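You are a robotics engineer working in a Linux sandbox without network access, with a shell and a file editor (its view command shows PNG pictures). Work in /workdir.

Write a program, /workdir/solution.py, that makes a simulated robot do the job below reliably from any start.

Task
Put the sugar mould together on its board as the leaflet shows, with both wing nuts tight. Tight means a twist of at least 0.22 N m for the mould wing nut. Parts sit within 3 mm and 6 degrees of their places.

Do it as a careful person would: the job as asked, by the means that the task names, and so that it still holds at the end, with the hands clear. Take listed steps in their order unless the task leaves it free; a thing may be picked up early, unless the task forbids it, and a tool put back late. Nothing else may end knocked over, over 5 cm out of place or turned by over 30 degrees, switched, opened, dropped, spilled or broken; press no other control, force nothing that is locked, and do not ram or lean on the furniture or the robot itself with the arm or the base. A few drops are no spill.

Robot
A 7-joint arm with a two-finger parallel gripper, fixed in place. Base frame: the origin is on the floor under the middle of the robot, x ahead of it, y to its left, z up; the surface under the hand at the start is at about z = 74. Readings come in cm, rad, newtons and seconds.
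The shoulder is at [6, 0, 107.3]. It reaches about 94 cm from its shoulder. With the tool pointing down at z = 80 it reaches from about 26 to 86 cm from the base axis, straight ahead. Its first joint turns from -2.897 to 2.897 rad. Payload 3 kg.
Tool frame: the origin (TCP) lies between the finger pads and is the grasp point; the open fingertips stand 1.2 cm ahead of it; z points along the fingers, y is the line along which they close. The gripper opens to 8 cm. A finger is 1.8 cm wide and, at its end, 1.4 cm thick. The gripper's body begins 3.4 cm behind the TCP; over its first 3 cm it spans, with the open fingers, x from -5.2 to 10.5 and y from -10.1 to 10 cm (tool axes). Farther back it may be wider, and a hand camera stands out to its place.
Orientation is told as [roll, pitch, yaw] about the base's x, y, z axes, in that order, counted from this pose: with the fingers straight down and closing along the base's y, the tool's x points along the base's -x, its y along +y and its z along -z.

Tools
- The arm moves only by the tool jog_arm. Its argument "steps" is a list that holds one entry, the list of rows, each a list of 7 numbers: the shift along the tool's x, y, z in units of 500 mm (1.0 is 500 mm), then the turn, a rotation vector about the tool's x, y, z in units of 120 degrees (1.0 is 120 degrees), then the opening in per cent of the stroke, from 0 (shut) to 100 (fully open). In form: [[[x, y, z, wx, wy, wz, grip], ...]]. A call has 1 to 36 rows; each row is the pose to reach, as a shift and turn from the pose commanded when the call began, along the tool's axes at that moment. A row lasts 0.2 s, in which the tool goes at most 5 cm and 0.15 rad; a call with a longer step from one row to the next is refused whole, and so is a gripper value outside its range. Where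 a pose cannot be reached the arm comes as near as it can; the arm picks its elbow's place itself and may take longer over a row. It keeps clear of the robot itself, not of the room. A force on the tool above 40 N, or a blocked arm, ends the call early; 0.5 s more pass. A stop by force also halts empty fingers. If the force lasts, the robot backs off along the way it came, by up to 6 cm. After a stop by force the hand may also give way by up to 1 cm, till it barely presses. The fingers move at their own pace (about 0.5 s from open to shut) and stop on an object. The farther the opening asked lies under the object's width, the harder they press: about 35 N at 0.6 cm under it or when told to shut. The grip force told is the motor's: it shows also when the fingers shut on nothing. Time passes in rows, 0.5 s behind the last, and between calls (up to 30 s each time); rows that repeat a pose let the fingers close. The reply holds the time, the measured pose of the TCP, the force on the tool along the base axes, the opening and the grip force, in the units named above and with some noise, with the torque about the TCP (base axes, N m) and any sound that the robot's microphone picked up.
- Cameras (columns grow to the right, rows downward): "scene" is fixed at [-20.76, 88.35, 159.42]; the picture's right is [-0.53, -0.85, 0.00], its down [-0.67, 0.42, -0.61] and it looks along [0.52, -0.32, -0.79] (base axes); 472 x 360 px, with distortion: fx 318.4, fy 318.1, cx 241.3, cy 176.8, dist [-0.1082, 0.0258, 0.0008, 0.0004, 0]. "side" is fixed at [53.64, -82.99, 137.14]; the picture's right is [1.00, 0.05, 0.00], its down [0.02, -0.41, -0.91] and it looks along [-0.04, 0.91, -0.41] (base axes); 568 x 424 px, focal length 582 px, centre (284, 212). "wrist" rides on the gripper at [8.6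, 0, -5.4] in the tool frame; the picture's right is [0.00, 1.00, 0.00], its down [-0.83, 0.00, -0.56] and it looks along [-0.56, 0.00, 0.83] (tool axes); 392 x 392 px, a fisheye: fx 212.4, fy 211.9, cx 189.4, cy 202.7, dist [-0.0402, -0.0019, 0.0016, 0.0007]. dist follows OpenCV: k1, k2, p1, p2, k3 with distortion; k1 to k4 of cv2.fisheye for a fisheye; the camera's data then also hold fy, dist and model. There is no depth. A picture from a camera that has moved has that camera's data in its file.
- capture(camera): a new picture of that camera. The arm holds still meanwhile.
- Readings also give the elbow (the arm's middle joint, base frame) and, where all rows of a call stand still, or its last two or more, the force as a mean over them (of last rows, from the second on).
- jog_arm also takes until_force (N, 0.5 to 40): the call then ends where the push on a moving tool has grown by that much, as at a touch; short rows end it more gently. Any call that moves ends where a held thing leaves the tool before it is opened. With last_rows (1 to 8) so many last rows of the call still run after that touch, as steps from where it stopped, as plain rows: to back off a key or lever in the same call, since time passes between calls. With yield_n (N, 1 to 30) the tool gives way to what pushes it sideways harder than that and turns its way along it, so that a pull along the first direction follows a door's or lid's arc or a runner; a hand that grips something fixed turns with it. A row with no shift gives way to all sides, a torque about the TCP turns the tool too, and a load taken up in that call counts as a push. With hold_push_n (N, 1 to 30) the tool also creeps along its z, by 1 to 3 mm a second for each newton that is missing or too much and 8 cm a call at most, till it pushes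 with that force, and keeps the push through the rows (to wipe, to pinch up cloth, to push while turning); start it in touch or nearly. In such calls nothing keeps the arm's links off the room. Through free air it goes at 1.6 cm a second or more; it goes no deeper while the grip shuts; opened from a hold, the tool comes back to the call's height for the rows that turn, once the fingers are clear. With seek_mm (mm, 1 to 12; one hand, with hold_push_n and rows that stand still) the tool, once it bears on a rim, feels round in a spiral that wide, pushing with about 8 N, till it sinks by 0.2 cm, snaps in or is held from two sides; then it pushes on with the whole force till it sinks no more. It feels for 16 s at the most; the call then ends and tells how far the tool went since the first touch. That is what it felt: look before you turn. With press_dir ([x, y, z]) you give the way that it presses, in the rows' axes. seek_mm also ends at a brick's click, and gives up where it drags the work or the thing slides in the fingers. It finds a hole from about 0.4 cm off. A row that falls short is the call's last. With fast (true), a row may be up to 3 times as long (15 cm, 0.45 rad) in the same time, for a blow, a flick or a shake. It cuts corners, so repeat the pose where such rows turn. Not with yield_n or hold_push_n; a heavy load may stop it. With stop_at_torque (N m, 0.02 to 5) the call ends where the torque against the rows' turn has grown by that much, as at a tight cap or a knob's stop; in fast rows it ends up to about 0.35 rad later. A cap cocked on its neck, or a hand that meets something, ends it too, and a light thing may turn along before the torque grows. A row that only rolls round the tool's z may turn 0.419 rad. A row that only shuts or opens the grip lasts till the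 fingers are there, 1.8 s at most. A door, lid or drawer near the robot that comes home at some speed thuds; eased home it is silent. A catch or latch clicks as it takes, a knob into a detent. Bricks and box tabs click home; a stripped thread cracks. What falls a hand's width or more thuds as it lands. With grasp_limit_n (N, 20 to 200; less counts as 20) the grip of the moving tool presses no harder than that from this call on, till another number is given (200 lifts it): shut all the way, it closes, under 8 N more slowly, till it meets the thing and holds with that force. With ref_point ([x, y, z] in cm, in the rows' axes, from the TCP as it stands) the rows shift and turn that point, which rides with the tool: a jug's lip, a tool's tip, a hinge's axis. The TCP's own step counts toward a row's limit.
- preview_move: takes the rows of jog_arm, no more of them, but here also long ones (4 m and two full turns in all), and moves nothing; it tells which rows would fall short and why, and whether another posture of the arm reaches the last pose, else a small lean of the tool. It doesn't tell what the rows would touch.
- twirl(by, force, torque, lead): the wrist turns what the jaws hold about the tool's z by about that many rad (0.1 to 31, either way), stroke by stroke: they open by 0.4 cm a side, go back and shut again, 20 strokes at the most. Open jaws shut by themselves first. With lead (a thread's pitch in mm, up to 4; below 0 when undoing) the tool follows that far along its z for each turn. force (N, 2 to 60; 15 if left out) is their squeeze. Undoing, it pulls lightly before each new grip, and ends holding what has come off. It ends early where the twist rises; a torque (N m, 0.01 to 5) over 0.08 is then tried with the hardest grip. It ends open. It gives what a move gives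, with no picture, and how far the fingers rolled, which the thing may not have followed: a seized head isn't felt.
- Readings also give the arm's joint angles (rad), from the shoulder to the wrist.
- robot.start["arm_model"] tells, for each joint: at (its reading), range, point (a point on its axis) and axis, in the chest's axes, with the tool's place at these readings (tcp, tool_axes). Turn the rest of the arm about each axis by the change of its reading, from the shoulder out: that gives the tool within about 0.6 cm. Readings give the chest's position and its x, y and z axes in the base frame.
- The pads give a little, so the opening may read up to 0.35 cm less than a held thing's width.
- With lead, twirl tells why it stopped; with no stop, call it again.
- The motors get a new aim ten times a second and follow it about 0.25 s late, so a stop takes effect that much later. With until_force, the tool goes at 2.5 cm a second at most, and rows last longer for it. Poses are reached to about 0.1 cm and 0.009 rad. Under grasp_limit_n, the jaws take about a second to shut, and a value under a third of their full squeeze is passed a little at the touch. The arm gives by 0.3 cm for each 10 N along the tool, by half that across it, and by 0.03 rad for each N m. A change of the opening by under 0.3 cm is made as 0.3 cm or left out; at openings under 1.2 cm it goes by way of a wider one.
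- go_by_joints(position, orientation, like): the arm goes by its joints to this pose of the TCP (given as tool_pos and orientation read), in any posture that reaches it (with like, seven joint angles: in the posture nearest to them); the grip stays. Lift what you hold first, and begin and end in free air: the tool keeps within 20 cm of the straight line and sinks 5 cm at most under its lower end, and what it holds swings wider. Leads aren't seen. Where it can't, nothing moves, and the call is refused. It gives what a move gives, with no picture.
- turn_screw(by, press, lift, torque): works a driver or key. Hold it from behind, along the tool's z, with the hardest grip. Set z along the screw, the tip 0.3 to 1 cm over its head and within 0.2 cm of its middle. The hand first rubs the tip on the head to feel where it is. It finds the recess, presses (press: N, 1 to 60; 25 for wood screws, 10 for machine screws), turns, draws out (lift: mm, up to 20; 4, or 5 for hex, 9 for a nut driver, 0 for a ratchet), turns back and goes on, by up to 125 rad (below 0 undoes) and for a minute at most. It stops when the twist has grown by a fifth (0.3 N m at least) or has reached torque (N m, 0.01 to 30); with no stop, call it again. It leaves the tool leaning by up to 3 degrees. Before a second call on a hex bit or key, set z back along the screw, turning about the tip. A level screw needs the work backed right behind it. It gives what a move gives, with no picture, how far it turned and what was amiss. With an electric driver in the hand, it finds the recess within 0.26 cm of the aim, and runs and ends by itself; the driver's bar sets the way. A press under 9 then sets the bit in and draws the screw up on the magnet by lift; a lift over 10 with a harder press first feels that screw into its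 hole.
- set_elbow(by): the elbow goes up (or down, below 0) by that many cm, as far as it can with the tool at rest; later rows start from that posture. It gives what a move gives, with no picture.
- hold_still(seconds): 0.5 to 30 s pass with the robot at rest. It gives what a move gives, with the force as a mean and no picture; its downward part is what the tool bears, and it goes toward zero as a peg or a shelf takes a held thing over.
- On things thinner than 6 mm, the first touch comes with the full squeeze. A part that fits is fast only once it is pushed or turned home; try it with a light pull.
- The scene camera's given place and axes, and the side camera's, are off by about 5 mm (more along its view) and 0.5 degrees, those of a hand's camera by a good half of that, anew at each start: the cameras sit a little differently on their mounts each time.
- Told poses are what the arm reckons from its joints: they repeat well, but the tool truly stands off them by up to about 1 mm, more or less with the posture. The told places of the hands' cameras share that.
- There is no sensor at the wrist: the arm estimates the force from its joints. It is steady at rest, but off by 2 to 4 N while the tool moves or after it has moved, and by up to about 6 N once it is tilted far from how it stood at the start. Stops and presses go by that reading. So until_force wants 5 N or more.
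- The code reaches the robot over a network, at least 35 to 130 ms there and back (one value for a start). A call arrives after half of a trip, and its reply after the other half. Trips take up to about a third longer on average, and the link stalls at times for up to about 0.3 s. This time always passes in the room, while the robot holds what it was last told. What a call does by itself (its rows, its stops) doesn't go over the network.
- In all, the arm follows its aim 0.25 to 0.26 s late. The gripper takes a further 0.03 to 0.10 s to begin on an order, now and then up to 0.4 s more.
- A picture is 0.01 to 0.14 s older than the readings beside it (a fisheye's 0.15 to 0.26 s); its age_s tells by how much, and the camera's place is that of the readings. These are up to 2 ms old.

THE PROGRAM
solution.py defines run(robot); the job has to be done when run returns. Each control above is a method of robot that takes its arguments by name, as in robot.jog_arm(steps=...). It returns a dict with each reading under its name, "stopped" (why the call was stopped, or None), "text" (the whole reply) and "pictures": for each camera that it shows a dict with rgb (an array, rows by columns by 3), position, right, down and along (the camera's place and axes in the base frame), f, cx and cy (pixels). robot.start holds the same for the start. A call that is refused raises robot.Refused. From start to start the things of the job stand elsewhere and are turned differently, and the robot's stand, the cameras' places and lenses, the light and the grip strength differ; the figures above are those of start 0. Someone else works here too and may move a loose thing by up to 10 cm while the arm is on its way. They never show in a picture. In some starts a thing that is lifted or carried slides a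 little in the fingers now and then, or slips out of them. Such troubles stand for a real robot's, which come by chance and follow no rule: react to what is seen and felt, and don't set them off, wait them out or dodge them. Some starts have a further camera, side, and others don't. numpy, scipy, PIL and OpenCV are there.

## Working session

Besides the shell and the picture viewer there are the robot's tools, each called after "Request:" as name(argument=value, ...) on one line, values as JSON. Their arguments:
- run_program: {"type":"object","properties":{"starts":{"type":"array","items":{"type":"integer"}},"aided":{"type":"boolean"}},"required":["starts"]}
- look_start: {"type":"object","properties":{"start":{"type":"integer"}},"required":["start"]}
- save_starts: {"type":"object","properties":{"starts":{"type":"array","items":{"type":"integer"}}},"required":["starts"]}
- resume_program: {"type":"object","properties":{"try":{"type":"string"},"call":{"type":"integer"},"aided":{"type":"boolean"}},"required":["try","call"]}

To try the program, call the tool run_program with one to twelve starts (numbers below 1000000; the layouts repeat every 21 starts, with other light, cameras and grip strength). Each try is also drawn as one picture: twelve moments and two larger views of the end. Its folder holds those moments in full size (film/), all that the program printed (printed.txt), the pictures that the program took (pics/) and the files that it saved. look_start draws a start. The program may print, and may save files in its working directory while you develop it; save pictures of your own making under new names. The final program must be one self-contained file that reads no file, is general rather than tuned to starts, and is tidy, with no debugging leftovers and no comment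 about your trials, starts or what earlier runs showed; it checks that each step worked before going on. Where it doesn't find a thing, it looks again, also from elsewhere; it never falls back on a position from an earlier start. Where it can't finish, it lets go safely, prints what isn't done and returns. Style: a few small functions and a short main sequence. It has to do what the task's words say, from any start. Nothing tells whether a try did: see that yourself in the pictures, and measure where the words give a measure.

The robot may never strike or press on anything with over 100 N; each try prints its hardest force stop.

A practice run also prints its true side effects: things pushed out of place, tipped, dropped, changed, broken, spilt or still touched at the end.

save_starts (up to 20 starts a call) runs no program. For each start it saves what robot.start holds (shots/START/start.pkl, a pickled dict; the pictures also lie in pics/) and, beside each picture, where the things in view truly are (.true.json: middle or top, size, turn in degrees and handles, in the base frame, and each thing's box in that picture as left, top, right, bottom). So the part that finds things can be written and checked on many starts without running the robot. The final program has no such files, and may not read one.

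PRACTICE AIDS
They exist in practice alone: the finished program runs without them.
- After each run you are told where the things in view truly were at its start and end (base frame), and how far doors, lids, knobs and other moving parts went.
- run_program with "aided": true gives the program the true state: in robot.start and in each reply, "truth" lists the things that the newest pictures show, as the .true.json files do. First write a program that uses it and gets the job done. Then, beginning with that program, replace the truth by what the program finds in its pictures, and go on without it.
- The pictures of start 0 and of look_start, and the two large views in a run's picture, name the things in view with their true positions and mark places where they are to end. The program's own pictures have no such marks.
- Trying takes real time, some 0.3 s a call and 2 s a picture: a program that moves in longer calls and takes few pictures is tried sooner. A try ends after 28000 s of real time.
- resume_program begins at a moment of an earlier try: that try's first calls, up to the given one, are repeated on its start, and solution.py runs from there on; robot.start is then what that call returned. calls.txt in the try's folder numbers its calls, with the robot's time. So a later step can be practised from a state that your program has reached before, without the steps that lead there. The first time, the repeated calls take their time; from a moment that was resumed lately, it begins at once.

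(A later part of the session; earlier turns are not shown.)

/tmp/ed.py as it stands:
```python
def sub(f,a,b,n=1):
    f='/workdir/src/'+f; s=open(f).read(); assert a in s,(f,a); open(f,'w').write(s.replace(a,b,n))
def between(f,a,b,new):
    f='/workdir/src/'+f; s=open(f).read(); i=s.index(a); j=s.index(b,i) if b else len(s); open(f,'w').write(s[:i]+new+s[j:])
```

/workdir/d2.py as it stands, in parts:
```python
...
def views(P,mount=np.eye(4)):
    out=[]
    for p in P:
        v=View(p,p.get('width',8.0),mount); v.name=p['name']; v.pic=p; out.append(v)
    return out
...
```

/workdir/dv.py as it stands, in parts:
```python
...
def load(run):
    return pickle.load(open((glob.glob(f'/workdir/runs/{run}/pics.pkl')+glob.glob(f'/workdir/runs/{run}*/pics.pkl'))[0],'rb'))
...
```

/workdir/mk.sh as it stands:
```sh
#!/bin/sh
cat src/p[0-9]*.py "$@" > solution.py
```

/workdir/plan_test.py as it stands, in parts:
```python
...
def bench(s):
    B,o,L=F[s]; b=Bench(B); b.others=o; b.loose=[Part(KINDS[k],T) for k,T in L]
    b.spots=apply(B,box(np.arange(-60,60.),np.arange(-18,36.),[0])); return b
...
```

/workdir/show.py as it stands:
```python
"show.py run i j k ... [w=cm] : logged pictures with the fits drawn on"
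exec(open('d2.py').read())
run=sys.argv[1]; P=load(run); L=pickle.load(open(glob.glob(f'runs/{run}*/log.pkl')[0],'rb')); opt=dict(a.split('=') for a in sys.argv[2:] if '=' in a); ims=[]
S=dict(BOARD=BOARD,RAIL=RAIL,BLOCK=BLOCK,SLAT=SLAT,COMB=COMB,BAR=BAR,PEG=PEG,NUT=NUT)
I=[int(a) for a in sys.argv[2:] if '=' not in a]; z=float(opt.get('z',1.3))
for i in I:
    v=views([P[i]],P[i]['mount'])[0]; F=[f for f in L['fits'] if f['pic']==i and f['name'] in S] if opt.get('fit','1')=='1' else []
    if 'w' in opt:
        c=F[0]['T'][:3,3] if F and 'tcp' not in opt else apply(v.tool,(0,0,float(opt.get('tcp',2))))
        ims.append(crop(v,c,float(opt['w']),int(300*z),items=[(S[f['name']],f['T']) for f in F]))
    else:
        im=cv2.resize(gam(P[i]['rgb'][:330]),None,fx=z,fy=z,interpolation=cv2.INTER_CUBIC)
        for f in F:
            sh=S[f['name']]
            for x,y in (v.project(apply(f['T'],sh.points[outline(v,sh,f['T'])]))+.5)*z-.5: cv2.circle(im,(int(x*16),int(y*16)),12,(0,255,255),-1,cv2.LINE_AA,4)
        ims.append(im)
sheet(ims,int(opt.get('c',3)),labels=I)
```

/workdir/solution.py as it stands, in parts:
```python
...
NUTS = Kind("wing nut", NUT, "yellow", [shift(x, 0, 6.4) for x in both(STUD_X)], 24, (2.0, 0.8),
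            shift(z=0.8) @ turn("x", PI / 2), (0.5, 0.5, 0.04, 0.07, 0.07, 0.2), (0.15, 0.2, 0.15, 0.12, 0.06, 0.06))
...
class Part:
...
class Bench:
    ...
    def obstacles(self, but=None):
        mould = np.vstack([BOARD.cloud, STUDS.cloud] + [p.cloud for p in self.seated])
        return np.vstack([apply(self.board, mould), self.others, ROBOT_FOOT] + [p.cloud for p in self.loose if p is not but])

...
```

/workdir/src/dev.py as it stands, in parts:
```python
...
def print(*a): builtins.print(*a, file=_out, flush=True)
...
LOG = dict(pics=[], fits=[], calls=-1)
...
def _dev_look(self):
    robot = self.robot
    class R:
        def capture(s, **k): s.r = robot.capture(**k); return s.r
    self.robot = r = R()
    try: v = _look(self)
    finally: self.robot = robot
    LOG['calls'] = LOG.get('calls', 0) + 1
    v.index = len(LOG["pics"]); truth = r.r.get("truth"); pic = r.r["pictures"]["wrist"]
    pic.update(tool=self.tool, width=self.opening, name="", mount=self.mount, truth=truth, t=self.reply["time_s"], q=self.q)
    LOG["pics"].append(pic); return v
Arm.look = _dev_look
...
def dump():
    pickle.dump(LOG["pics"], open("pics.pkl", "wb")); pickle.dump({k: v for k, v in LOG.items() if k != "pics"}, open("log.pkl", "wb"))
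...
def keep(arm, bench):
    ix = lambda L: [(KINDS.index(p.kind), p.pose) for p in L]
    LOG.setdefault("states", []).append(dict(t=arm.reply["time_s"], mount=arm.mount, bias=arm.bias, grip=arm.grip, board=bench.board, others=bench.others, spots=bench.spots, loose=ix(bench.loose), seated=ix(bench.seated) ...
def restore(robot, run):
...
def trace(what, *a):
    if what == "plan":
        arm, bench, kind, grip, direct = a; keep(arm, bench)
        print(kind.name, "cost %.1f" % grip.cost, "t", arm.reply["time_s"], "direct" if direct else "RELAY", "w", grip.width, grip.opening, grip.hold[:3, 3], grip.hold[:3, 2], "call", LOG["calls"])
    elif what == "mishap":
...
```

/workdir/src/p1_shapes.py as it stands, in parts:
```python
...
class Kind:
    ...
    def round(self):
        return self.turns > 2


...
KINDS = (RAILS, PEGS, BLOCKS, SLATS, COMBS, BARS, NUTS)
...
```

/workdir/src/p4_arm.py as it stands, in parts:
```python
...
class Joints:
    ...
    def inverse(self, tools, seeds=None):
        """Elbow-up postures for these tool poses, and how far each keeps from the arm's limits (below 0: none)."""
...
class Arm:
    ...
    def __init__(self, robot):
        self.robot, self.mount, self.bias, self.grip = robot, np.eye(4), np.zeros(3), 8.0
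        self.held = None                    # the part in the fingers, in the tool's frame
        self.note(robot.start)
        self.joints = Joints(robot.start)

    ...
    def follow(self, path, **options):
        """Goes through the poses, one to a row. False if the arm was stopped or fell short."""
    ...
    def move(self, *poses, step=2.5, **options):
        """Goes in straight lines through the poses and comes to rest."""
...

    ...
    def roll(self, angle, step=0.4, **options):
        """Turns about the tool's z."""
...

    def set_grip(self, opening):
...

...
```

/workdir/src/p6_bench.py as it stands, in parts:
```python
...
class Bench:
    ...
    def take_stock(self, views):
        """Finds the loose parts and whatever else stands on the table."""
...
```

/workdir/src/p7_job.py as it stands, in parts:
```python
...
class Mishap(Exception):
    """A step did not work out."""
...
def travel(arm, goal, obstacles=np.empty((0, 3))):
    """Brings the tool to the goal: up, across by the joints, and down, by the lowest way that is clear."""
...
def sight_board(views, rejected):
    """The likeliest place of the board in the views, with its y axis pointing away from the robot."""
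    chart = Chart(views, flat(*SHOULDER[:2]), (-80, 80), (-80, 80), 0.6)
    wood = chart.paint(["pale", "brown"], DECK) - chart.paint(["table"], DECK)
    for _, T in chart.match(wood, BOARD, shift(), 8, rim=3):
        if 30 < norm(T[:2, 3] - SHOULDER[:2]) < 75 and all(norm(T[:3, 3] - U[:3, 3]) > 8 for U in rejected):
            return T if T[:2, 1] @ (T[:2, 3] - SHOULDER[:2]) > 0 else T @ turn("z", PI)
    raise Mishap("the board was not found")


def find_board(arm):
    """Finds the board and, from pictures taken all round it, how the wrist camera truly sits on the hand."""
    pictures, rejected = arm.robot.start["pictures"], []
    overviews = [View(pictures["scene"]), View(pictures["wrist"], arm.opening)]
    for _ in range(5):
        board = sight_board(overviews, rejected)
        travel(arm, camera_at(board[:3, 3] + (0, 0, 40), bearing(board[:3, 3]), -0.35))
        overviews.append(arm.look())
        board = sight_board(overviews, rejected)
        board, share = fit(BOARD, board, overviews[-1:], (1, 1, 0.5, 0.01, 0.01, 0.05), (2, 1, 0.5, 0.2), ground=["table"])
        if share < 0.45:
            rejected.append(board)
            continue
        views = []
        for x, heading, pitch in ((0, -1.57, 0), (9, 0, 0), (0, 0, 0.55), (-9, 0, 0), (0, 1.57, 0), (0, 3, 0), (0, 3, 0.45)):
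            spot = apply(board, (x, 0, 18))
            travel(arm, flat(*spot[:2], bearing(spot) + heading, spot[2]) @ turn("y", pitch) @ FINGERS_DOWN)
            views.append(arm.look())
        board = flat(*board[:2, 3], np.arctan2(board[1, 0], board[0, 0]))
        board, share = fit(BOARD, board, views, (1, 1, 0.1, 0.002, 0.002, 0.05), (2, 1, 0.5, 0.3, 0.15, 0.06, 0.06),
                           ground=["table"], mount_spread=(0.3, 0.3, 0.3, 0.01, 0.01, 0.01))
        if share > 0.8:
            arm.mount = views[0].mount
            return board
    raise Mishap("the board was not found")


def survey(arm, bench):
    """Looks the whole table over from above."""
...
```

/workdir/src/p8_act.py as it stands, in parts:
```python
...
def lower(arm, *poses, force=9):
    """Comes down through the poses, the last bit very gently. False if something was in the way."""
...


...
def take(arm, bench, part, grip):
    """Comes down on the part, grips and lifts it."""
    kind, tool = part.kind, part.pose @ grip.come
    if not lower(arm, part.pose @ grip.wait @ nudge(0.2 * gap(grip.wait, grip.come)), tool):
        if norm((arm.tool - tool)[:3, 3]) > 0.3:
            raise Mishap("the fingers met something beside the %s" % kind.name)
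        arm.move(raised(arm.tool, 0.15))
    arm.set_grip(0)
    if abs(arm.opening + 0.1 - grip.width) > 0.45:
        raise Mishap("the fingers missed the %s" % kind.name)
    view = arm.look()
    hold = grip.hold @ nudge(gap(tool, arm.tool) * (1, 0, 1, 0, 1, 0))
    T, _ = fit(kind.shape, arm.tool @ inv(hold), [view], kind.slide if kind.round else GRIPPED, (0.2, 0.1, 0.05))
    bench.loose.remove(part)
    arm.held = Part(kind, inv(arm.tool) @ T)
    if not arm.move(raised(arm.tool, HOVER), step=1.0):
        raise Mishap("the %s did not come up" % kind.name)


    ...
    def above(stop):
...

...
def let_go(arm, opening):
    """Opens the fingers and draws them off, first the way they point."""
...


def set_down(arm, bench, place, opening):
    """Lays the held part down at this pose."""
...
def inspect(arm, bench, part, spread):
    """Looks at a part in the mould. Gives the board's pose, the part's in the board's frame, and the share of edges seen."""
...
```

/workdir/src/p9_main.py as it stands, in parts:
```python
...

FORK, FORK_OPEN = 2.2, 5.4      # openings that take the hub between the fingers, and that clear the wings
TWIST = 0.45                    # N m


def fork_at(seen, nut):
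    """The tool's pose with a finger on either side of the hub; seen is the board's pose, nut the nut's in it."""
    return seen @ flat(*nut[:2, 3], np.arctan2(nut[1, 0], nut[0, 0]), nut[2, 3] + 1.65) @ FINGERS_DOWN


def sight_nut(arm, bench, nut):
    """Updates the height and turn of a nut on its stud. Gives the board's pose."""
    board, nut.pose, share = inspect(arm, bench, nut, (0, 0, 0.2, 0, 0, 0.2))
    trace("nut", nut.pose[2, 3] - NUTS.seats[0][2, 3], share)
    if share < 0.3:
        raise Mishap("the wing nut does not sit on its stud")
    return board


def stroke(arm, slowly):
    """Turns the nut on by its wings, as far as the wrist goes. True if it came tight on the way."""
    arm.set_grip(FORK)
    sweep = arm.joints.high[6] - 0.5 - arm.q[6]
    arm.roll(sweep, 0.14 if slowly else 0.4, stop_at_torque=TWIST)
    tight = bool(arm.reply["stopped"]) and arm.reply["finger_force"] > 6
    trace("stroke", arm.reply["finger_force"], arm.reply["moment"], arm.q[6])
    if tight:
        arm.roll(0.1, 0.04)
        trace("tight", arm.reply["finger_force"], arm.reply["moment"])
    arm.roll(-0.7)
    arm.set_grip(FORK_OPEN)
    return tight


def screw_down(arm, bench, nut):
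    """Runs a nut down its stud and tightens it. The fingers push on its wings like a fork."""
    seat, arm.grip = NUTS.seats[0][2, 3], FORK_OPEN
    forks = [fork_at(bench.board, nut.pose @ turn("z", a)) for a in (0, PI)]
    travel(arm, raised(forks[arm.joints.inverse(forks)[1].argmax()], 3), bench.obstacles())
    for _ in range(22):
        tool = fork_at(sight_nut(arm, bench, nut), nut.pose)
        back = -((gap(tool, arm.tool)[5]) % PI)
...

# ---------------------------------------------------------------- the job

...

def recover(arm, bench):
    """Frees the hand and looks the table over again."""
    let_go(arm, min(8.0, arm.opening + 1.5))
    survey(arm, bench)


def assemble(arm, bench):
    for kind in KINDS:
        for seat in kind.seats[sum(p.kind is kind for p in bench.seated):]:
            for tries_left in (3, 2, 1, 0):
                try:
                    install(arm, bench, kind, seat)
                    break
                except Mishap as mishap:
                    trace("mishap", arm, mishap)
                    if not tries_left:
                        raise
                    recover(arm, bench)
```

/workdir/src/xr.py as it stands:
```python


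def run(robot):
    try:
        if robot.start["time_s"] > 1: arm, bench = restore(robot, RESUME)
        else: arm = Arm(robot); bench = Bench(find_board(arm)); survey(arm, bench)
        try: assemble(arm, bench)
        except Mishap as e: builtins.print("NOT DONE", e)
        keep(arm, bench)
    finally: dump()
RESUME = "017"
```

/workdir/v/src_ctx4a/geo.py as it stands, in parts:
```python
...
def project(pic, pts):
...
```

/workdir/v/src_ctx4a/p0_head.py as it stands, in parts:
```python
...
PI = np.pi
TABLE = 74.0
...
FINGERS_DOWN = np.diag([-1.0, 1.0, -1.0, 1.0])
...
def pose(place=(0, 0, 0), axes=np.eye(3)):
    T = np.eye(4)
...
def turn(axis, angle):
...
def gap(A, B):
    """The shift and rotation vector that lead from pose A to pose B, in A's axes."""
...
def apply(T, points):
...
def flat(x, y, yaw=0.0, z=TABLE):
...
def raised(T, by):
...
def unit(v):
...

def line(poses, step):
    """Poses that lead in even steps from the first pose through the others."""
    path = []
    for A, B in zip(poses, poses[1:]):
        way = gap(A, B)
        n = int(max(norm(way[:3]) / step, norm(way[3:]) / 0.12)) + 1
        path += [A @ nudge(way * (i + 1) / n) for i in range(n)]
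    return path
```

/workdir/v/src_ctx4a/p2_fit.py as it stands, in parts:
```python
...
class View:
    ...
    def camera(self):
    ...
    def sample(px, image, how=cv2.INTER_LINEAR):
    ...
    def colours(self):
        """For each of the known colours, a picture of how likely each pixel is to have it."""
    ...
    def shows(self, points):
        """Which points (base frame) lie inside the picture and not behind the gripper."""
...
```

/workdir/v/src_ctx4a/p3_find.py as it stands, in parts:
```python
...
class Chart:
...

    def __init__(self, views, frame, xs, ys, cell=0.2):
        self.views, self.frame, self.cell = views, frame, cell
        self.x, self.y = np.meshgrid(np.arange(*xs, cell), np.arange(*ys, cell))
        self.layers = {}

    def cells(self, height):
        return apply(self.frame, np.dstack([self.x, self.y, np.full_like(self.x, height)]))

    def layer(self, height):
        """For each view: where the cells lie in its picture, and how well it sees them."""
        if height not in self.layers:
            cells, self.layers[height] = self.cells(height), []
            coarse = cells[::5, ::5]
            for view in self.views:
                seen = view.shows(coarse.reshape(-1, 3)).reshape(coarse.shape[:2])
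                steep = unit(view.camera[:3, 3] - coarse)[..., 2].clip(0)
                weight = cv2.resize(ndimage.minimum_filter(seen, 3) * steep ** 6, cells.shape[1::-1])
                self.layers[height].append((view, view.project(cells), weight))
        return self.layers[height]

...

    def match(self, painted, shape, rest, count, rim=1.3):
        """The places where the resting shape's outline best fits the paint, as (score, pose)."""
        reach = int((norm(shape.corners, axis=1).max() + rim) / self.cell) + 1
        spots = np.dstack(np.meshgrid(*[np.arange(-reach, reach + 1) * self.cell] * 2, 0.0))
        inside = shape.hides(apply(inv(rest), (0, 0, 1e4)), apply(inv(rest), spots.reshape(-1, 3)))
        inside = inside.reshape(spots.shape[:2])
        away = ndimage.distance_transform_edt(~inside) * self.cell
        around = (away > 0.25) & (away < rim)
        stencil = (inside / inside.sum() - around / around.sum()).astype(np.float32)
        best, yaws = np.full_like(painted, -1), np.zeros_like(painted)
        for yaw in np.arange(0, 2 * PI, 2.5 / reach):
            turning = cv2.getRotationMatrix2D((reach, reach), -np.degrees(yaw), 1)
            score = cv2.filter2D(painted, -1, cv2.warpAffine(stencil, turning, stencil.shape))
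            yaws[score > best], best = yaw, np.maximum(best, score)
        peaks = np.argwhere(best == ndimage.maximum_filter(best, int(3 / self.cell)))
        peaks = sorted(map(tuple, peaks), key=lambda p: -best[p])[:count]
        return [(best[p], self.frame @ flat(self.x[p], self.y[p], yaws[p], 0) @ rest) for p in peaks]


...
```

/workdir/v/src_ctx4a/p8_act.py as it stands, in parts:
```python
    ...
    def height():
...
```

View /workdir/runs/031_start49/film.png

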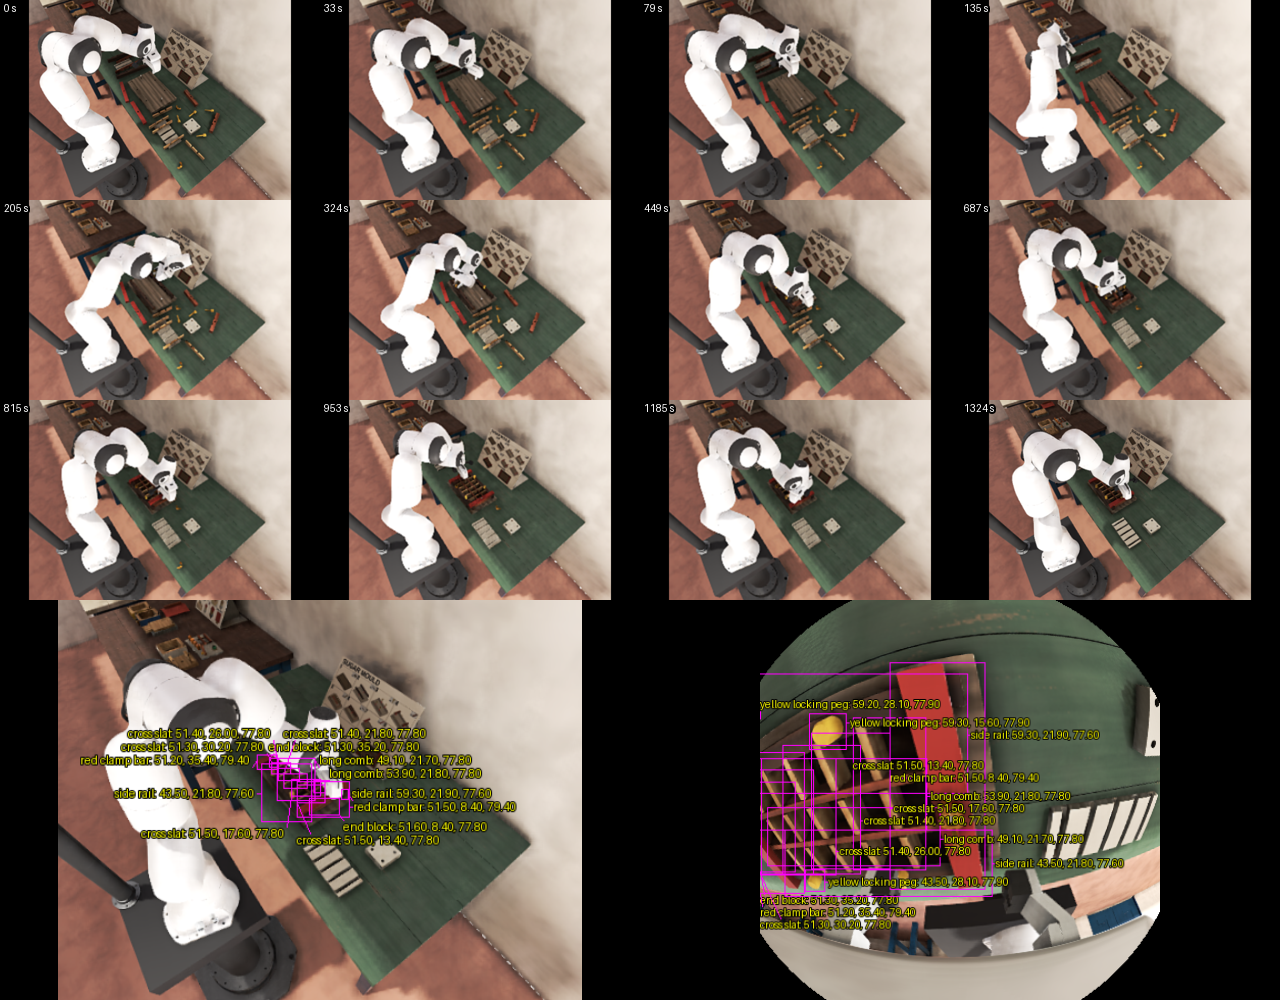

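```bash
cd /workdir && grep "sight\|inspect" runs/030_start43/log.txt | cut -c1-120 | head -40; cat d2.py
```

```text
    #5 inspect NUT 0.60 [ 0.   -0.   -0.05] [ 0  0 23]
    #6 inspect NUT 0.44 [ 0.    0.   -0.02] [ 0  0 32]
    #7 inspect NUT 0.51 [0. 0. 0.] [ 0  0 20]
    #8 inspect NUT 0.43 [-0.   -0.   -0.01] [ 0  0 21]
    #9 inspect NUT 0.52 [ 0.   -0.    0.01] [  0   0 -12]
    #10 inspect NUT 0.37 [ 0. -0.  0.] [ 0  0 28]
    #11 inspect NUT 0.31 [ 0.    0.   -0.01] [ 0  0 43]
    #12 inspect NUT 0.43 [0.   0.   0.01] [ 0  0 40]
    #13 inspect NUT 0.36 [ 0. -0. -0.] [ 0  0 47]
    #14 inspect NUT 0.40 [-0.   -0.   -0.01] [ 0  0 39]
    #15 inspect NUT 0.37 [-0.   -0.    0.01] [ 0  0 50]
    #16 inspect NUT 0.38 [-0. -0. -0.] [ 0  0 46]
    #17 inspect NUT 0.43 [ 0.  0. -0.] [  0   0 -20]
    #18 inspect NUT 0.28 [0.   0.   0.01] [ 0  0 33]
import pickle,glob,json,time,os,sys
for f in sorted(glob.glob('/workdir/src/p[0-9]*.py')): exec(compile(open(f).read(),f,'exec'))
np.set_printoptions(precision=3,suppress=True,linewidth=200)
from dv import sheet,gam,truth,load
def views(P,mount=np.eye(4)):
    out=[]
    for p in P:
        v=View(p,p.get('width',8.0),mount); v.name=p['name']; v.pic=p; out.append(v)
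    return out
def crop(v,c,w,n=500,h=None,items=(),g=.7):
    h=h or w; C=v.camera; c=np.asarray(c,float); d=unit(c-C[:3,3]); r=-C[:3,0]; r=unit(r-d*(r@d)); dn=np.cross(d,r); m=int(n*h/w)
    A,B=np.meshgrid(np.linspace(-w/2,w/2,n),np.linspace(-h/2,h/2,m))
    im=gam(v.sample(v.project(c+A[...,None]*r+B[...,None]*dn),v.rgb,cv2.INTER_CUBIC).clip(0,255),g)
    for sh,T in items:
        q=apply(T,sh.points[outline(v,sh,T,[])])-C[:3,3]; q=q*(norm(c-C[:3,3])/(q@d))[:,None]
        for x,y in zip((q@r/w+.5)*(n-1),(q@dn/h+.5)*(m-1)):
            if abs(x)<5000 and abs(y)<5000: cv2.circle(im,(int(x*16),int(y*16)),14,(0,255,255),-1,cv2.LINE_AA,4)
    return im
def six(T): return np.r_[T[:3,3],Rotation.from_matrix(T[:3,:3]).as_euler('xyz')]
def dims(shape,sets,sym=(0,1),perview=.03,minn=8,lens=False):
    "sets: list of (T,views,others). linear solve for mirrored plane offsets"
    keys={}; blocks=[]
    def key(p,n):
        q=p.copy(); m=n.copy()
        for a in sym:
            if q[a]<0 or (abs(q[a])<1e-6 and m[a]<0): q[a]*=-1; m[a]*=-1
        k=int(np.argmax(abs(m)))
        if abs(m[k])>.9999: return [(f'{"xyz"[k]}={q[k]:.2f}',m[k])]
        return None
    R=[];n0=0
    for T,V,others in sets:
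        base=n0; n0+=6
        for v in V:
            idx=outline(v,shape,T,others)
            if len(idx)<6: continue
            p,n,px,c=find_edges(v,shape,T,idx,.1); M=inv(v.camera)@T
            f=lambda q:((v.pixels(apply(M,q))-px)*n).sum(1)
            r=f(p); G=np.array([f(p+1e-4*e)-r for e in np.eye(3)]).T/1e-4
            Jp=np.c_[G,np.cross(p,G)]; vb=n0; n0+=6
            for i in range(len(idx)):
                a,b=shape.face_a[idx[i]],shape.face_b[idx[i]]; e={}
                ka,kb=key(p[i],a),key(p[i],b)
                if abs(p[i][2]*1000-round(p[i][2],1)*1000-15)<1 and a[2]>.99 and abs(b[2])<1e-6 and abs(round(p[i][2],1)-p[i][2])>.01:
                    cpos=p[i]+b*.5
                    e['hole_r']=-G[i]@b; e['hole_z']=G[i][2]
                    if abs(cpos[0])>1: e['hole_x']=G[i][0]*np.sign(cpos[0])
                    e['hole_y']=G[i][1]*(np.sign(cpos[1]) if abs(cpos[1])>1 else 1)
                else:
                    for k,m in ((ka,a),(kb,b)):
                        if k: e[k[0][0]]=e.get(k[0][0],0)+G[i]@m*k[0][1]
                if lens:
                    u=(px[i]-v.centre); e['f%']=u@n[i]/100; e['cx']=n[i][0]; e['cy']=n[i][1]; e['k1%']=u@n[i]/100*(u@u)/212**2
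                R.append((r[i],min(c[i]/.25,1),base,vb,Jp[i],e))
        blocks.append(base)
    for x in R:
        for k in x[5]: keys[k]=keys.get(k,0)+(x[1]>.4)
    K=sorted(keys); A=np.zeros((len(R),n0+len(K))); y=np.array([x[0] for x in R]); w0=np.array([x[1] for x in R])**2
    for i,x in enumerate(R):
        A[i,x[2]:x[2]+6]=x[4]; A[i,x[3]:x[3]+6]=x[4]
        for k,g in x[5].items(): A[i,n0+K.index(k)]=g
    pr=np.r_[np.tile([perview]*3+[perview/25]*3,n0//6),[1 if k in('f%','cx','cy','k1%') else .15 for k in K]]
    for b in blocks: pr[b:b+6]=[.05,.05,.03,.002,.002,.01]
    x=np.zeros(A.shape[1])
    for it in range(8):
        res=y+A@x; w=w0/(1+(res/.5)**2)**2/.5**2
        H=A.T@(A*w[:,None])+np.diag(pr**-2.); x=-np.linalg.solve(H,A.T@(w*y))
    sd=np.sqrt(np.diag(inv(H)))
    print('  '.join(f'{k}:{x[n0+i]:+.3f}({sd[n0+i]:.3f})' for i,k in enumerate(K) if keys[k]>=minn),'| med res %.2f'%np.median(abs(res[w0>.3])))
def calibrate(P,V):
    T,sh,d=fit(BOARD,P[0].get('B',flat(42,52,-PI/4)),V,[1,1,.01,.001,.001,.05],(1.2,.8,.4))
    return fit(BOARD,T,V,[1,1,.1,.002,.002,.05],(.5,.3,.15,.06,.06),mount_spread=[.3,.3,.3,.01,.01,.01])[0]
SH={'side rail':(RAIL,0),'end block':(BLOCK,90),'long comb':(COMB,0),'red clamp bar':(BAR,90),'cross slat':(SLAT,90)}
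def grid(v,T,xs,zs,res=.0125,y=0,g=.7):
    A,B=np.meshgrid(np.arange(*xs,res),np.arange(zs[1],zs[0],-res))
    im=gam(v.sample(v.project(apply(T,np.stack([A,A*0+y,B],-1))),v.rgb,cv2.INTER_CUBIC).clip(0,255),g)
    for k in np.arange(np.ceil(xs[0]*2)/2,xs[1],.5):
        x=int(round((k-xs[0])/res)); im[::(3 if k%1==0 else 8),min(x,im.shape[1]-1)]=(0,255,255)
        if k%1==0: cv2.putText(im,'%d'%k,(x+2,12),0,.4,(255,255,255))
    for k in np.arange(np.ceil(zs[0]*2)/2,zs[1],.5):
        yy=int(round((zs[1]-k)/res)); im[min(yy,im.shape[0]-1),::(3 if k%1==0 else 8)]=(0,255,255)
        if k%1==0: cv2.putText(im,'%d'%k,(2,yy-2),0,.4,(255,255,255))
    return im
```

```bash
cd /workdir && python show.py 030 5 6 10 11 17 18 w=9 tcp=0.5 z=1.3 c=3
```

```text
(no output)
```

View /workdir/v/a.jpg

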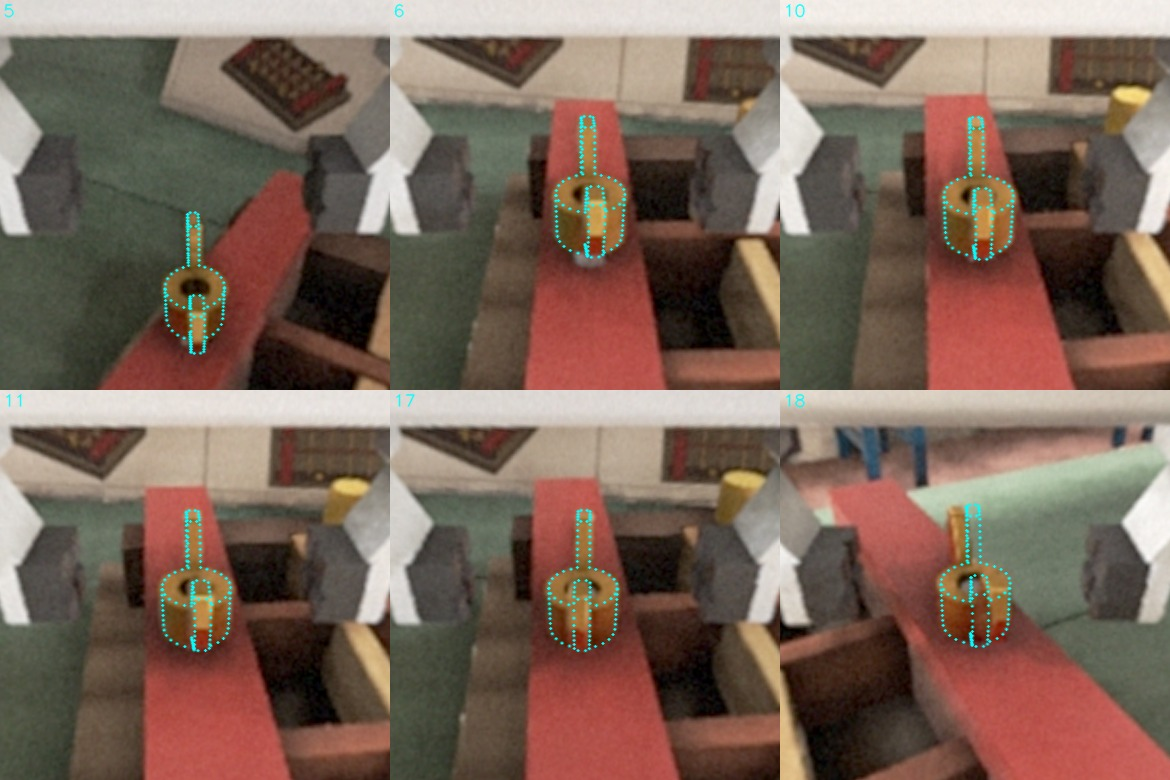

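```bash
cd /workdir && cat > t3.py <<'E'
exec(open('d2.py').read())
for d in sorted(glob.glob('runs/%s*'%sys.argv[1])):
    try: S=pickle.load(open(d+'/log.pkl','rb'))['states']
    except Exception as e: continue
    for a,b in zip(S,S[1:]):
        for k,T in b['loose']:
            c=[U for j,U in a['loose'] if j==k]
            if not c: continue
            if min(norm((U-T)[:3,3]) for U in c)>1.0:
                gone=[U for U in c if min(norm((U-V)[:3,3]) for j,V in b['loose'] if j==k)>1]
                for U in gone:
                    g=gap(U,T)
                    if norm(g[:3])<13: print(d[5:],'t %.0f'%b['t'],KINDS[k].name,g.round(2))
E
python t3.py 01; grep -h "MISHAP" runs/01[3-7]*/log.txt | cut -c1-100 | head -30
```

```text
017_start44 t 471 end block [ 5.48  2.32 -0.03 -0.    0.    0.01]
017_start51 t 462 end block [-4.59  3.98  0.02 -0.   -0.   -0.07]
MISHAP the fingers met something beside the locking peg 224.1 [51.48 33.35 75.3 ] 3.19
MISHAP the fingers missed the locking peg 427.9 [10.75 60.35 75.66] 1.66
MISHAP the fingers met something beside the end block 423.2 [53.8  -8.66 78.22] 3.89
MISHAP the fingers missed the clamp bar 850.7 [29.15 24.42 76.55] 2.66
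MISHAP the fingers missed the locking peg 166.8 [80.32 26.86 75.63] 1.66
MISHAP the fingers missed the locking peg 297.2 [72.92 17.57 75.62] 1.66
MISHAP the fingers missed the locking peg 386.2 [72.96 17.5  75.69] 1.65
MISHAP the fingers missed the locking peg 473.3 [72.88 17.48 75.61] 1.66
MISHAP the fingers missed the clamp bar 1005.4 [25.02 24.43 76.51] 2.61
MISHAP the fingers missed the clamp bar 1080.5 [25.14 24.49 76.57] 2.59
MISHAP the end block is no longer where it was 416.1 [71.07 28.46 82.07] 3.91
MISHAP the fingers met something beside the locking peg 367.8 [43.38  7.16 75.32] 2.3
MISHAP the fingers missed the locking peg 445.5 [43.35  7.08 75.32] 1.62
```

```bash
cd /workdir && cat > e1.py <<'E'
exec(open('/workdir/ed.py').read())
between('p9_main.py','FORK, FORK_OPEN =','# ---------------------------------------------------------------- the job','''FORK, FORK_OPEN = 2.2, 5.4      # openings that take the hub between the fingers, and that clear the wings
TAKE_UP = 0.73                  # how far the fork turns before it meets the wings
TWIST = 0.45                    # N m, twice what counts as tight


def fork_at(board, nut):
    """The tool's pose with a finger on either side of the hub of a nut (board's frame)."""
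    return board @ flat(*nut[:2, 3], heading_of(nut), nut[2, 3] + 1.65) @ FINGERS_DOWN


def stroke(arm):
    """Turns the nut on by its wings, as far as the wrist goes. True if it came tight on the way."""
    arm.set_grip(FORK)
    if arm.roll(arm.joints.high[6] - 0.5 - arm.q[6], 0.14, stop_at_torque=TWIST):
        return False
    for _ in range(3):
        arm.follow([arm.tool @ turn("z", 0.07)] * 5)
        trace("tight", arm.reply["finger_force"], arm.reply["moment"], arm.opening, arm.q[6])
        if arm.reply["finger_force"] > 8 and arm.reply["moment"][2] > TWIST:
            return True
    return False


def screw_down(arm, bench, nut):
    """Runs a nut down its stud and tightens it. The fingers push on its wings like a fork."""
    seat, arm.grip, tight = NUTS.seats[0][2, 3], FORK_OPEN, False
    forks = [fork_at(bench.board, nut.pose @ turn("z", a)) for a in (0, PI)]
    travel(arm, raised(forks[arm.joints.inverse(forks)[1].argmax()], 3), bench.obstacles())
    for _ in range(24):
        board, nut.pose, share = inspect(arm, bench, nut, (0, 0, 0.2, 0, 0, 0.2))
        trace("nut", nut.pose[2, 3] - seat, share)
        if tight or share < 0.15:
            break
        tool = fork_at(board, nut.pose)
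        back = -(gap(tool, arm.tool)[5] % PI)
        arm.roll(back + PI * np.ceil((arm.joints.low[6] + 0.3 - arm.q[6] - back) / PI))
        arm.move(min(tool, tool @ turn("z", PI), key=lambda T: abs(gap(arm.tool, T)[5])), step=0.5)
        tight = stroke(arm)
        yaw = heading_of(inv(board) @ arm.tool) + TAKE_UP
        nut.pose = flat(*nut.pose[:2, 3], yaw, max(seat, nut.pose[2, 3] - 0.06))
        arm.set_grip(FORK_OPEN)
    let_go(arm, FORK_OPEN)
    if not tight or nut.pose[2, 3] > seat + 0.2:
        raise Mishap("the wing nut does not come down tight")


''')
sub('p0_head.py','def line(poses','''def heading_of(T):
    """Where the pose's x axis points, seen from above."""
    return np.arctan2(T[1, 0], T[0, 0])


def line(poses''')
sub('p7_job.py','np.arctan2(board[1, 0], board[0, 0])','heading_of(board)')
sub('p4_arm.py',"self.held = None                    # the part in the fingers, in the tool's frame","self.held = None                    # the part in the fingers, in the tool's frame\n        self.origin = None                  # where it was taken from")
sub('p8_act.py',"arm.held = Part(kind, inv(arm.tool) @ T)","arm.held, arm.origin = Part(kind, inv(arm.tool) @ T), T")
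between('p9_main.py','def recover(','def assemble(','''def free_hand(arm, bench):
    """Puts back what the fingers still hold, and draws them off."""
    opening = min(8.0, round(arm.opening + 1.0, 1))
    try:
        if arm.held and arm.opening > 0.3:
            return set_down(arm, bench, arm.origin, opening)
    except Mishap:
        lower(arm, raised(arm.tool, TABLE + 1.5 - arm.tool[2, 3]), force=7)
    let_go(arm, opening)


''')
sub('p9_main.py',"                    recover(arm, bench)","                    free_hand(arm, bench)\n                    survey(arm, bench)")
E
python e1.py && sh mk.sh src/dev.py src/xr.py && python -c "import ast;ast.parse(open('solution.py').read())"
```

```text
(no output)
```

Request:
run_program(starts=[63,64,65,66,67,68,70,71,72,74,76,77])

```text
start 63: the simulator could not run this start; take another

start 64: the simulator could not run this start; take another

start 65: the simulator could not run this start; take another

start 66: the simulator could not run this start; take another

start 67: the simulator could not run this start; take another

start 68: the simulator could not run this start; take another

start 70: the simulator could not run this start; take another

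start 71: the simulator could not run this start; take another

start 72: the simulator could not run this start; take another

start 74: the simulator could not run this start; take another

start 76: the simulator could not run this start; take another

start 77: the program did not end by itself; ended at 83 s after 73 calls; force stops 0; side effects: none; picture: runs/032_start77/film.png
truly, at the start (base frame, cm): side rail middle [10.3, 63.7, 75.6], turned 42.0 degrees; end block middle [55.3, 42.0, 75.4], turned -41.0 degrees; long comb middle [2.5, 79.9, 75.8], turned 38.0 degrees; red clamp bar middle [12.3, 44.0, 75.0], turned 32.0 degrees; side rail middle [7.0, 68.7, 75.6], turned 46.0 degrees; end block middle [64.8, 3.5, 75.4], turned -75.0 degrees; long comb middle [4.9, 76.7, 75.8], turned 38.0 degrees; red clamp bar middle [29.3, 29.3, 75.0], turned 38.0 degrees; cross slat middle [43.2, 23.9, 75.8], turned -42.0 degrees; cross slat middle [46.1, 21.2, 75.8], turned -42.0 degrees; cross slat middle [32.0, 18.7, 75.4], turned -131.0 degrees; cross slat middle [52.1, 15.9, 75.8], turned -42.0 degrees; cross slat middle [59.5, 10.2, 75.4], turned -44.0 degrees; yellow locking peg middle [69.3, 38.4, 74.7], turned 166.0 degrees; yellow locking peg middle [74.1, 24.6, 74.7], turned 53.0 degrees; yellow locking peg middle [79.5, 25.8, 74.7], turned -137.0 degrees
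truly, at the end (base frame, cm): side rail middle [10.3, 63.7, 75.6], turned 42.0 degrees; end block middle [55.3, 42.0, 75.4], turned -41.0 degrees; long comb middle [2.5, 79.9, 75.8], turned 38.0 degrees; red clamp bar middle [12.3, 44.0, 75.0], turned 32.0 degrees; side rail middle [7.0, 68.7, 75.6], turned 46.0 degrees; end block middle [64.8, 3.5, 75.4], turned -75.0 degrees; long comb middle [4.9, 76.7, 75.8], turned 38.0 degrees; red clamp bar middle [29.3, 29.3, 75.0], turned 38.0 degrees; cross slat middle [43.2, 23.9, 75.8], turned -42.0 degrees; cross slat middle [46.1, 21.2, 75.8], turned -42.0 degrees; cross slat middle [32.0, 18.7, 75.4], turned -131.0 degrees; cross slat middle [52.1, 15.9, 75.8], turned -42.0 degrees; cross slat middle [59.5, 10.2, 75.4], turned -44.0 degrees; yellow locking peg middle [69.3, 38.4, 74.7], turned 166.0 degrees; yellow locking peg middle [74.1, 24.6, 74.7], turned 53.0 degrees; yellow locking peg middle [79.5, 25.8, 74.7], turned -137.0 degrees
```

```bash
cd /workdir; ls runs | tail -5; ls -la runs/032_start77; cat runs/032_start77/printed.txt; tail -3 runs/032_start77/calls.txt | cut -c1-200; tail -5 runs/032_start77/log.txt; df -h /workdir | tail -1; du -sh runs; free -g | head -2
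```

```text
032_start71
032_start72
032_start74
032_start76
032_start77
total 1556
drwxr-xr-x  4 agent agent    4096 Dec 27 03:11 .
drwxr-xr-x 72 agent agent    4096 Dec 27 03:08 ..
-rw-r--r--  1 agent agent    1394 Jan  1  1970 calls.txt
drwxr-xr-x  2 agent agent    4096 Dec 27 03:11 film
-rw-r--r--  1 agent agent 1499757 Jan  1  1970 film.png
-rw-r--r--  1 agent agent      63 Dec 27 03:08 log.txt
drwxr-xr-x  2 agent agent    4096 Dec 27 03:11 pics
-rw-r--r--  1 agent agent       0 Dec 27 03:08 printed.txt
-rw-r--r--  1 agent agent   64770 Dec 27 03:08 solution.py
71 81.6 s go_by_joints
72 82.7 s jog_arm
73 82.8 s capture
    #0 find_board BOARD 0.72 [ 0.2  -0.27 -0.13] [  1  -2 -11]
/dev/vda        252G  3.0G   79G   4% /
1.7G	runs
               total        used        free      shared  buff/cache   available
Mem:               3           0           3           0           0           3
```

```bash
cd /workdir && for d in runs/032_*; do echo $d $(ls $d | tr '\n' ' ') $(wc -l < $d/log.txt 2>/dev/null); done; ps aux --sort=-rss | head -5 | cut -c1-160; dmesg 2>/dev/null | tail -5; nproc
```

```text
runs/032_start63 log.txt pics printed.txt solution.py 1
runs/032_start64 log.txt pics printed.txt solution.py 1
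runs/032_start65 log.txt pics printed.txt solution.py 1
runs/032_start66 log.txt pics printed.txt solution.py 1
runs/032_start67 log.txt pics printed.txt solution.py 1
runs/032_start68 log.txt pics printed.txt solution.py 1
runs/032_start70 log.txt pics printed.txt solution.py 1
runs/032_start71 log.txt pics printed.txt solution.py 1
runs/032_start72 log.txt pics printed.txt solution.py 1
runs/032_start74 log.txt pics printed.txt solution.py 1
runs/032_start76 log.txt pics printed.txt solution.py 1
runs/032_start77 calls.txt film film.png log.txt pics printed.txt solution.py 1
USER       PID %CPU %MEM    VSZ   RSS TTY      STAT START   TIME COMMAND
root         1  0.4  0.3  65876 13640 ?        S<Ll Dec26   1:01 /process_api --firecracker-init --addr 0.0.0.0:2024 --max-ws-buffer-size 32768 --block-local-co
agent    10549  0.0  0.1   7112  4240 ?        R    03:18   0:00 ps aux --sort=-rss
agent      445  0.0  0.0   5996  3452 ?        Ss   Dec26   0:00 bash /dev/fd/3
2
```

```bash
cd /workdir && cat > t4.py <<'E'
import resource
exec(open('d2.py').read())
rss=lambda s: print(s,resource.getrusage(0).ru_maxrss//1024,'MB cpu %.1f'%time.process_time(),flush=True)
rss('import')
P=load('017_start43')[:18]; b=pickle.load(open('runs/017_start43/log.pkl','rb'))['states'][0]
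V=views(P[8:18],b['mount']); del P; rss('views')
bench=Bench(b['board']); bench.take_stock(V); rss('stock'); print(len(bench.loose))
E
python t4.py
```

```text
import 82 MB cpu 0.9
views 132 MB cpu 1.0
stock 560 MB cpu 17.1
19
```

```bash
cd /workdir && ls runs/031_start49/pics | head -8; ls runs/031_start49/pics | wc -l; ls runs/032_start77/pics | head -12; cat dv.py; python - <<'E'
import pickle
P=pickle.load(open('runs/031_start49/pics.pkl','rb')); print(len(P))
E
```

```text
598_wrist.json
598_wrist.png
603_wrist.json
603_wrist.png
606_wrist.json
606_wrist.png
612_wrist.json
612_wrist.png
90
000_scene.json
000_scene.png
000_side.json
000_side.png
000_wrist.json
000_wrist.png
005_wrist.json
005_wrist.png
010_wrist.json
010_wrist.png
014_wrist.json
014_wrist.png
import sys; sys.path.insert(0,'/workdir/src')
from geo import *
import pickle,glob
def load(run):
    return pickle.load(open((glob.glob(f'/workdir/runs/{run}/pics.pkl')+glob.glob(f'/workdir/runs/{run}*/pics.pkl'))[0],'rb'))
def aim(pic,c,w,n=600,h=None,gamma=0.75):
    "virtual pinhole view centred on c, w cm wide at c, z up"
    h=h or w; p=np.asarray(pic['position']); d=np.asarray(c,float)-p; d/=np.linalg.norm(d)
    r=-np.asarray(pic['right']); r=r-d*(r@d); r/=np.linalg.norm(r); dn=np.cross(d,r)
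    A,B=np.meshgrid(np.linspace(-w/2,w/2,n),np.linspace(-h/2,h/2,int(n*h/w)))
    uv=project(pic,np.asarray(c)+A[...,None]*r+B[...,None]*dn).astype(np.float32)
    return gam(cv2.remap(pic['rgb'],uv[...,0],uv[...,1],cv2.INTER_CUBIC),gamma)
def gam(im,g=0.75): return (255*(im/255.)**g).astype(np.uint8)
def sheet(ims,cols,out='v/a.jpg',labels=None):
    H=max(i.shape[0] for i in ims); W=max(i.shape[1] for i in ims)
    rows=(len(ims)+cols-1)//cols; S=np.zeros((rows*H,cols*W,3),np.uint8)
    for k,i in enumerate(ims):
        y,x=k//cols*H,k%cols*W; S[y:y+i.shape[0],x:x+i.shape[1]]=i
        if labels: cv2.putText(S,str(labels[k]),(x+3,y+16),0,.55,(0,255,255),1,cv2.LINE_AA)
    cv2.imwrite('/workdir/'+out,S[...,::-1],[cv2.IMWRITE_JPEG_QUALITY,92])
import json
def truth(s):
    T={}
    for c in ['scene','wrist','side']:
        for t in json.load(open(f'/workdir/shots/{s}/pics/000_{c}.true.json'))['things']:
            T[(t['name'],tuple(t['centre']))]=t
    return list(T.values())
44
```

```bash
cd /workdir && cat > e1.py <<'E'
exec(open('/workdir/ed.py').read())
between('p3_find.py','    def __init__(self, views, frame','    def match(','''    def __init__(self, views, frame, xs, ys, cell=0.2):
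        self.views, self.frame, self.cell = views, frame, cell
        self.x, self.y = np.meshgrid(*[low + cell * np.arange(5 * round((high - low) / cell / 5)) for low, high in (xs, ys)])

    def cells(self, height):
        return apply(self.frame, np.dstack([self.x, self.y, np.full_like(self.x, height)]))

    def paint(self, colours, height):
        """How well the views agree that each cell has one of these colours at this height. Steep views count most."""
        coarse, agree, weights = self.cells(height)[2::5, 2::5], 0, 1e-4
        for view in self.views:
            seen = ndimage.minimum_filter(view.shows(coarse.reshape(-1, 3)).reshape(coarse.shape[:2]), 3)
            steep = unit(view.camera[:3, 3] - coarse)[..., 2].clip(0)
            px, weight = (cv2.resize(a.astype(np.float32), None, fx=5, fy=5) for a in (view.project(coarse), seen * steep ** 6))
            agree = agree + weight * np.log1p(6 * view.sample(px, sum(view.colours[c] for c in colours)))
            weights = weights + weight
        return np.expm1(agree / weights) / 6

''')
sub('p7_job.py','(-80, 80), (-80, 80), 0.6','(-81, 81), (-81, 81), 0.6')
sub('dev.py','''    LOG["pics"].append(pic); return v''','''    LOG["pics"].append({k: x for k, x in pic.items() if k != "rgb"}); return v''')
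sub('dev.py','''seated=ix(bench.seated)))''','''seated=ix(bench.seated))); dump()''')
s=open('dv.py').read()
s=s.replace('''    return pickle.load(open((glob.glob(f'/workdir/runs/{run}/pics.pkl')+glob.glob(f'/workdir/runs/{run}*/pics.pkl'))[0],'rb'))''','''    f=(glob.glob(f'/workdir/runs/{run}/pics.pkl')+glob.glob(f'/workdir/runs/{run}*/pics.pkl'))[0]; P=pickle.load(open(f,'rb'))
    if 'rgb' not in P[0]:
        import json
        F=sorted(glob.glob(f[:-4]+'/*_wrist.json'),key=lambda n:int(n.split('/')[-1].split('_')[0])); F=[n for n in F if '/000_' not in n]
        class Lazy(dict):
            def __missing__(s,k):
                if k!='rgb': raise KeyError(k)
                return cv2.imread(s['file'][:-4]+'png')[...,::-1]
        P=[Lazy(p,file=n) for p,n in zip(P,F)]
    return P''')
open('dv.py','w').write(s)
E
python e1.py; python t4.py; for r in 017_start42 017_start45; do ls runs/$r/pics/*wrist.png | wc -l; python -c "
import pickle;print(len(pickle.load(open('runs/$r/pics.pkl','rb'))))"; done; grep -n "MISHAP\|slip" runs/015_start29/printed.txt runs/015_start29/log.txt | head
```

```text
import 82 MB cpu 0.7
views 132 MB cpu 0.8
stock 198 MB cpu 14.9
19
155
154
136
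135
runs/015_start29/printed.txt:262:MISHAP the long comb did not come upgrep: runs/015_start29/log.txt: No such file or directory
```

```bash
cd /workdir && sh mk.sh src/dev.py src/xr.py && rm -rf runs/032_*
```

```text
(no output)
```

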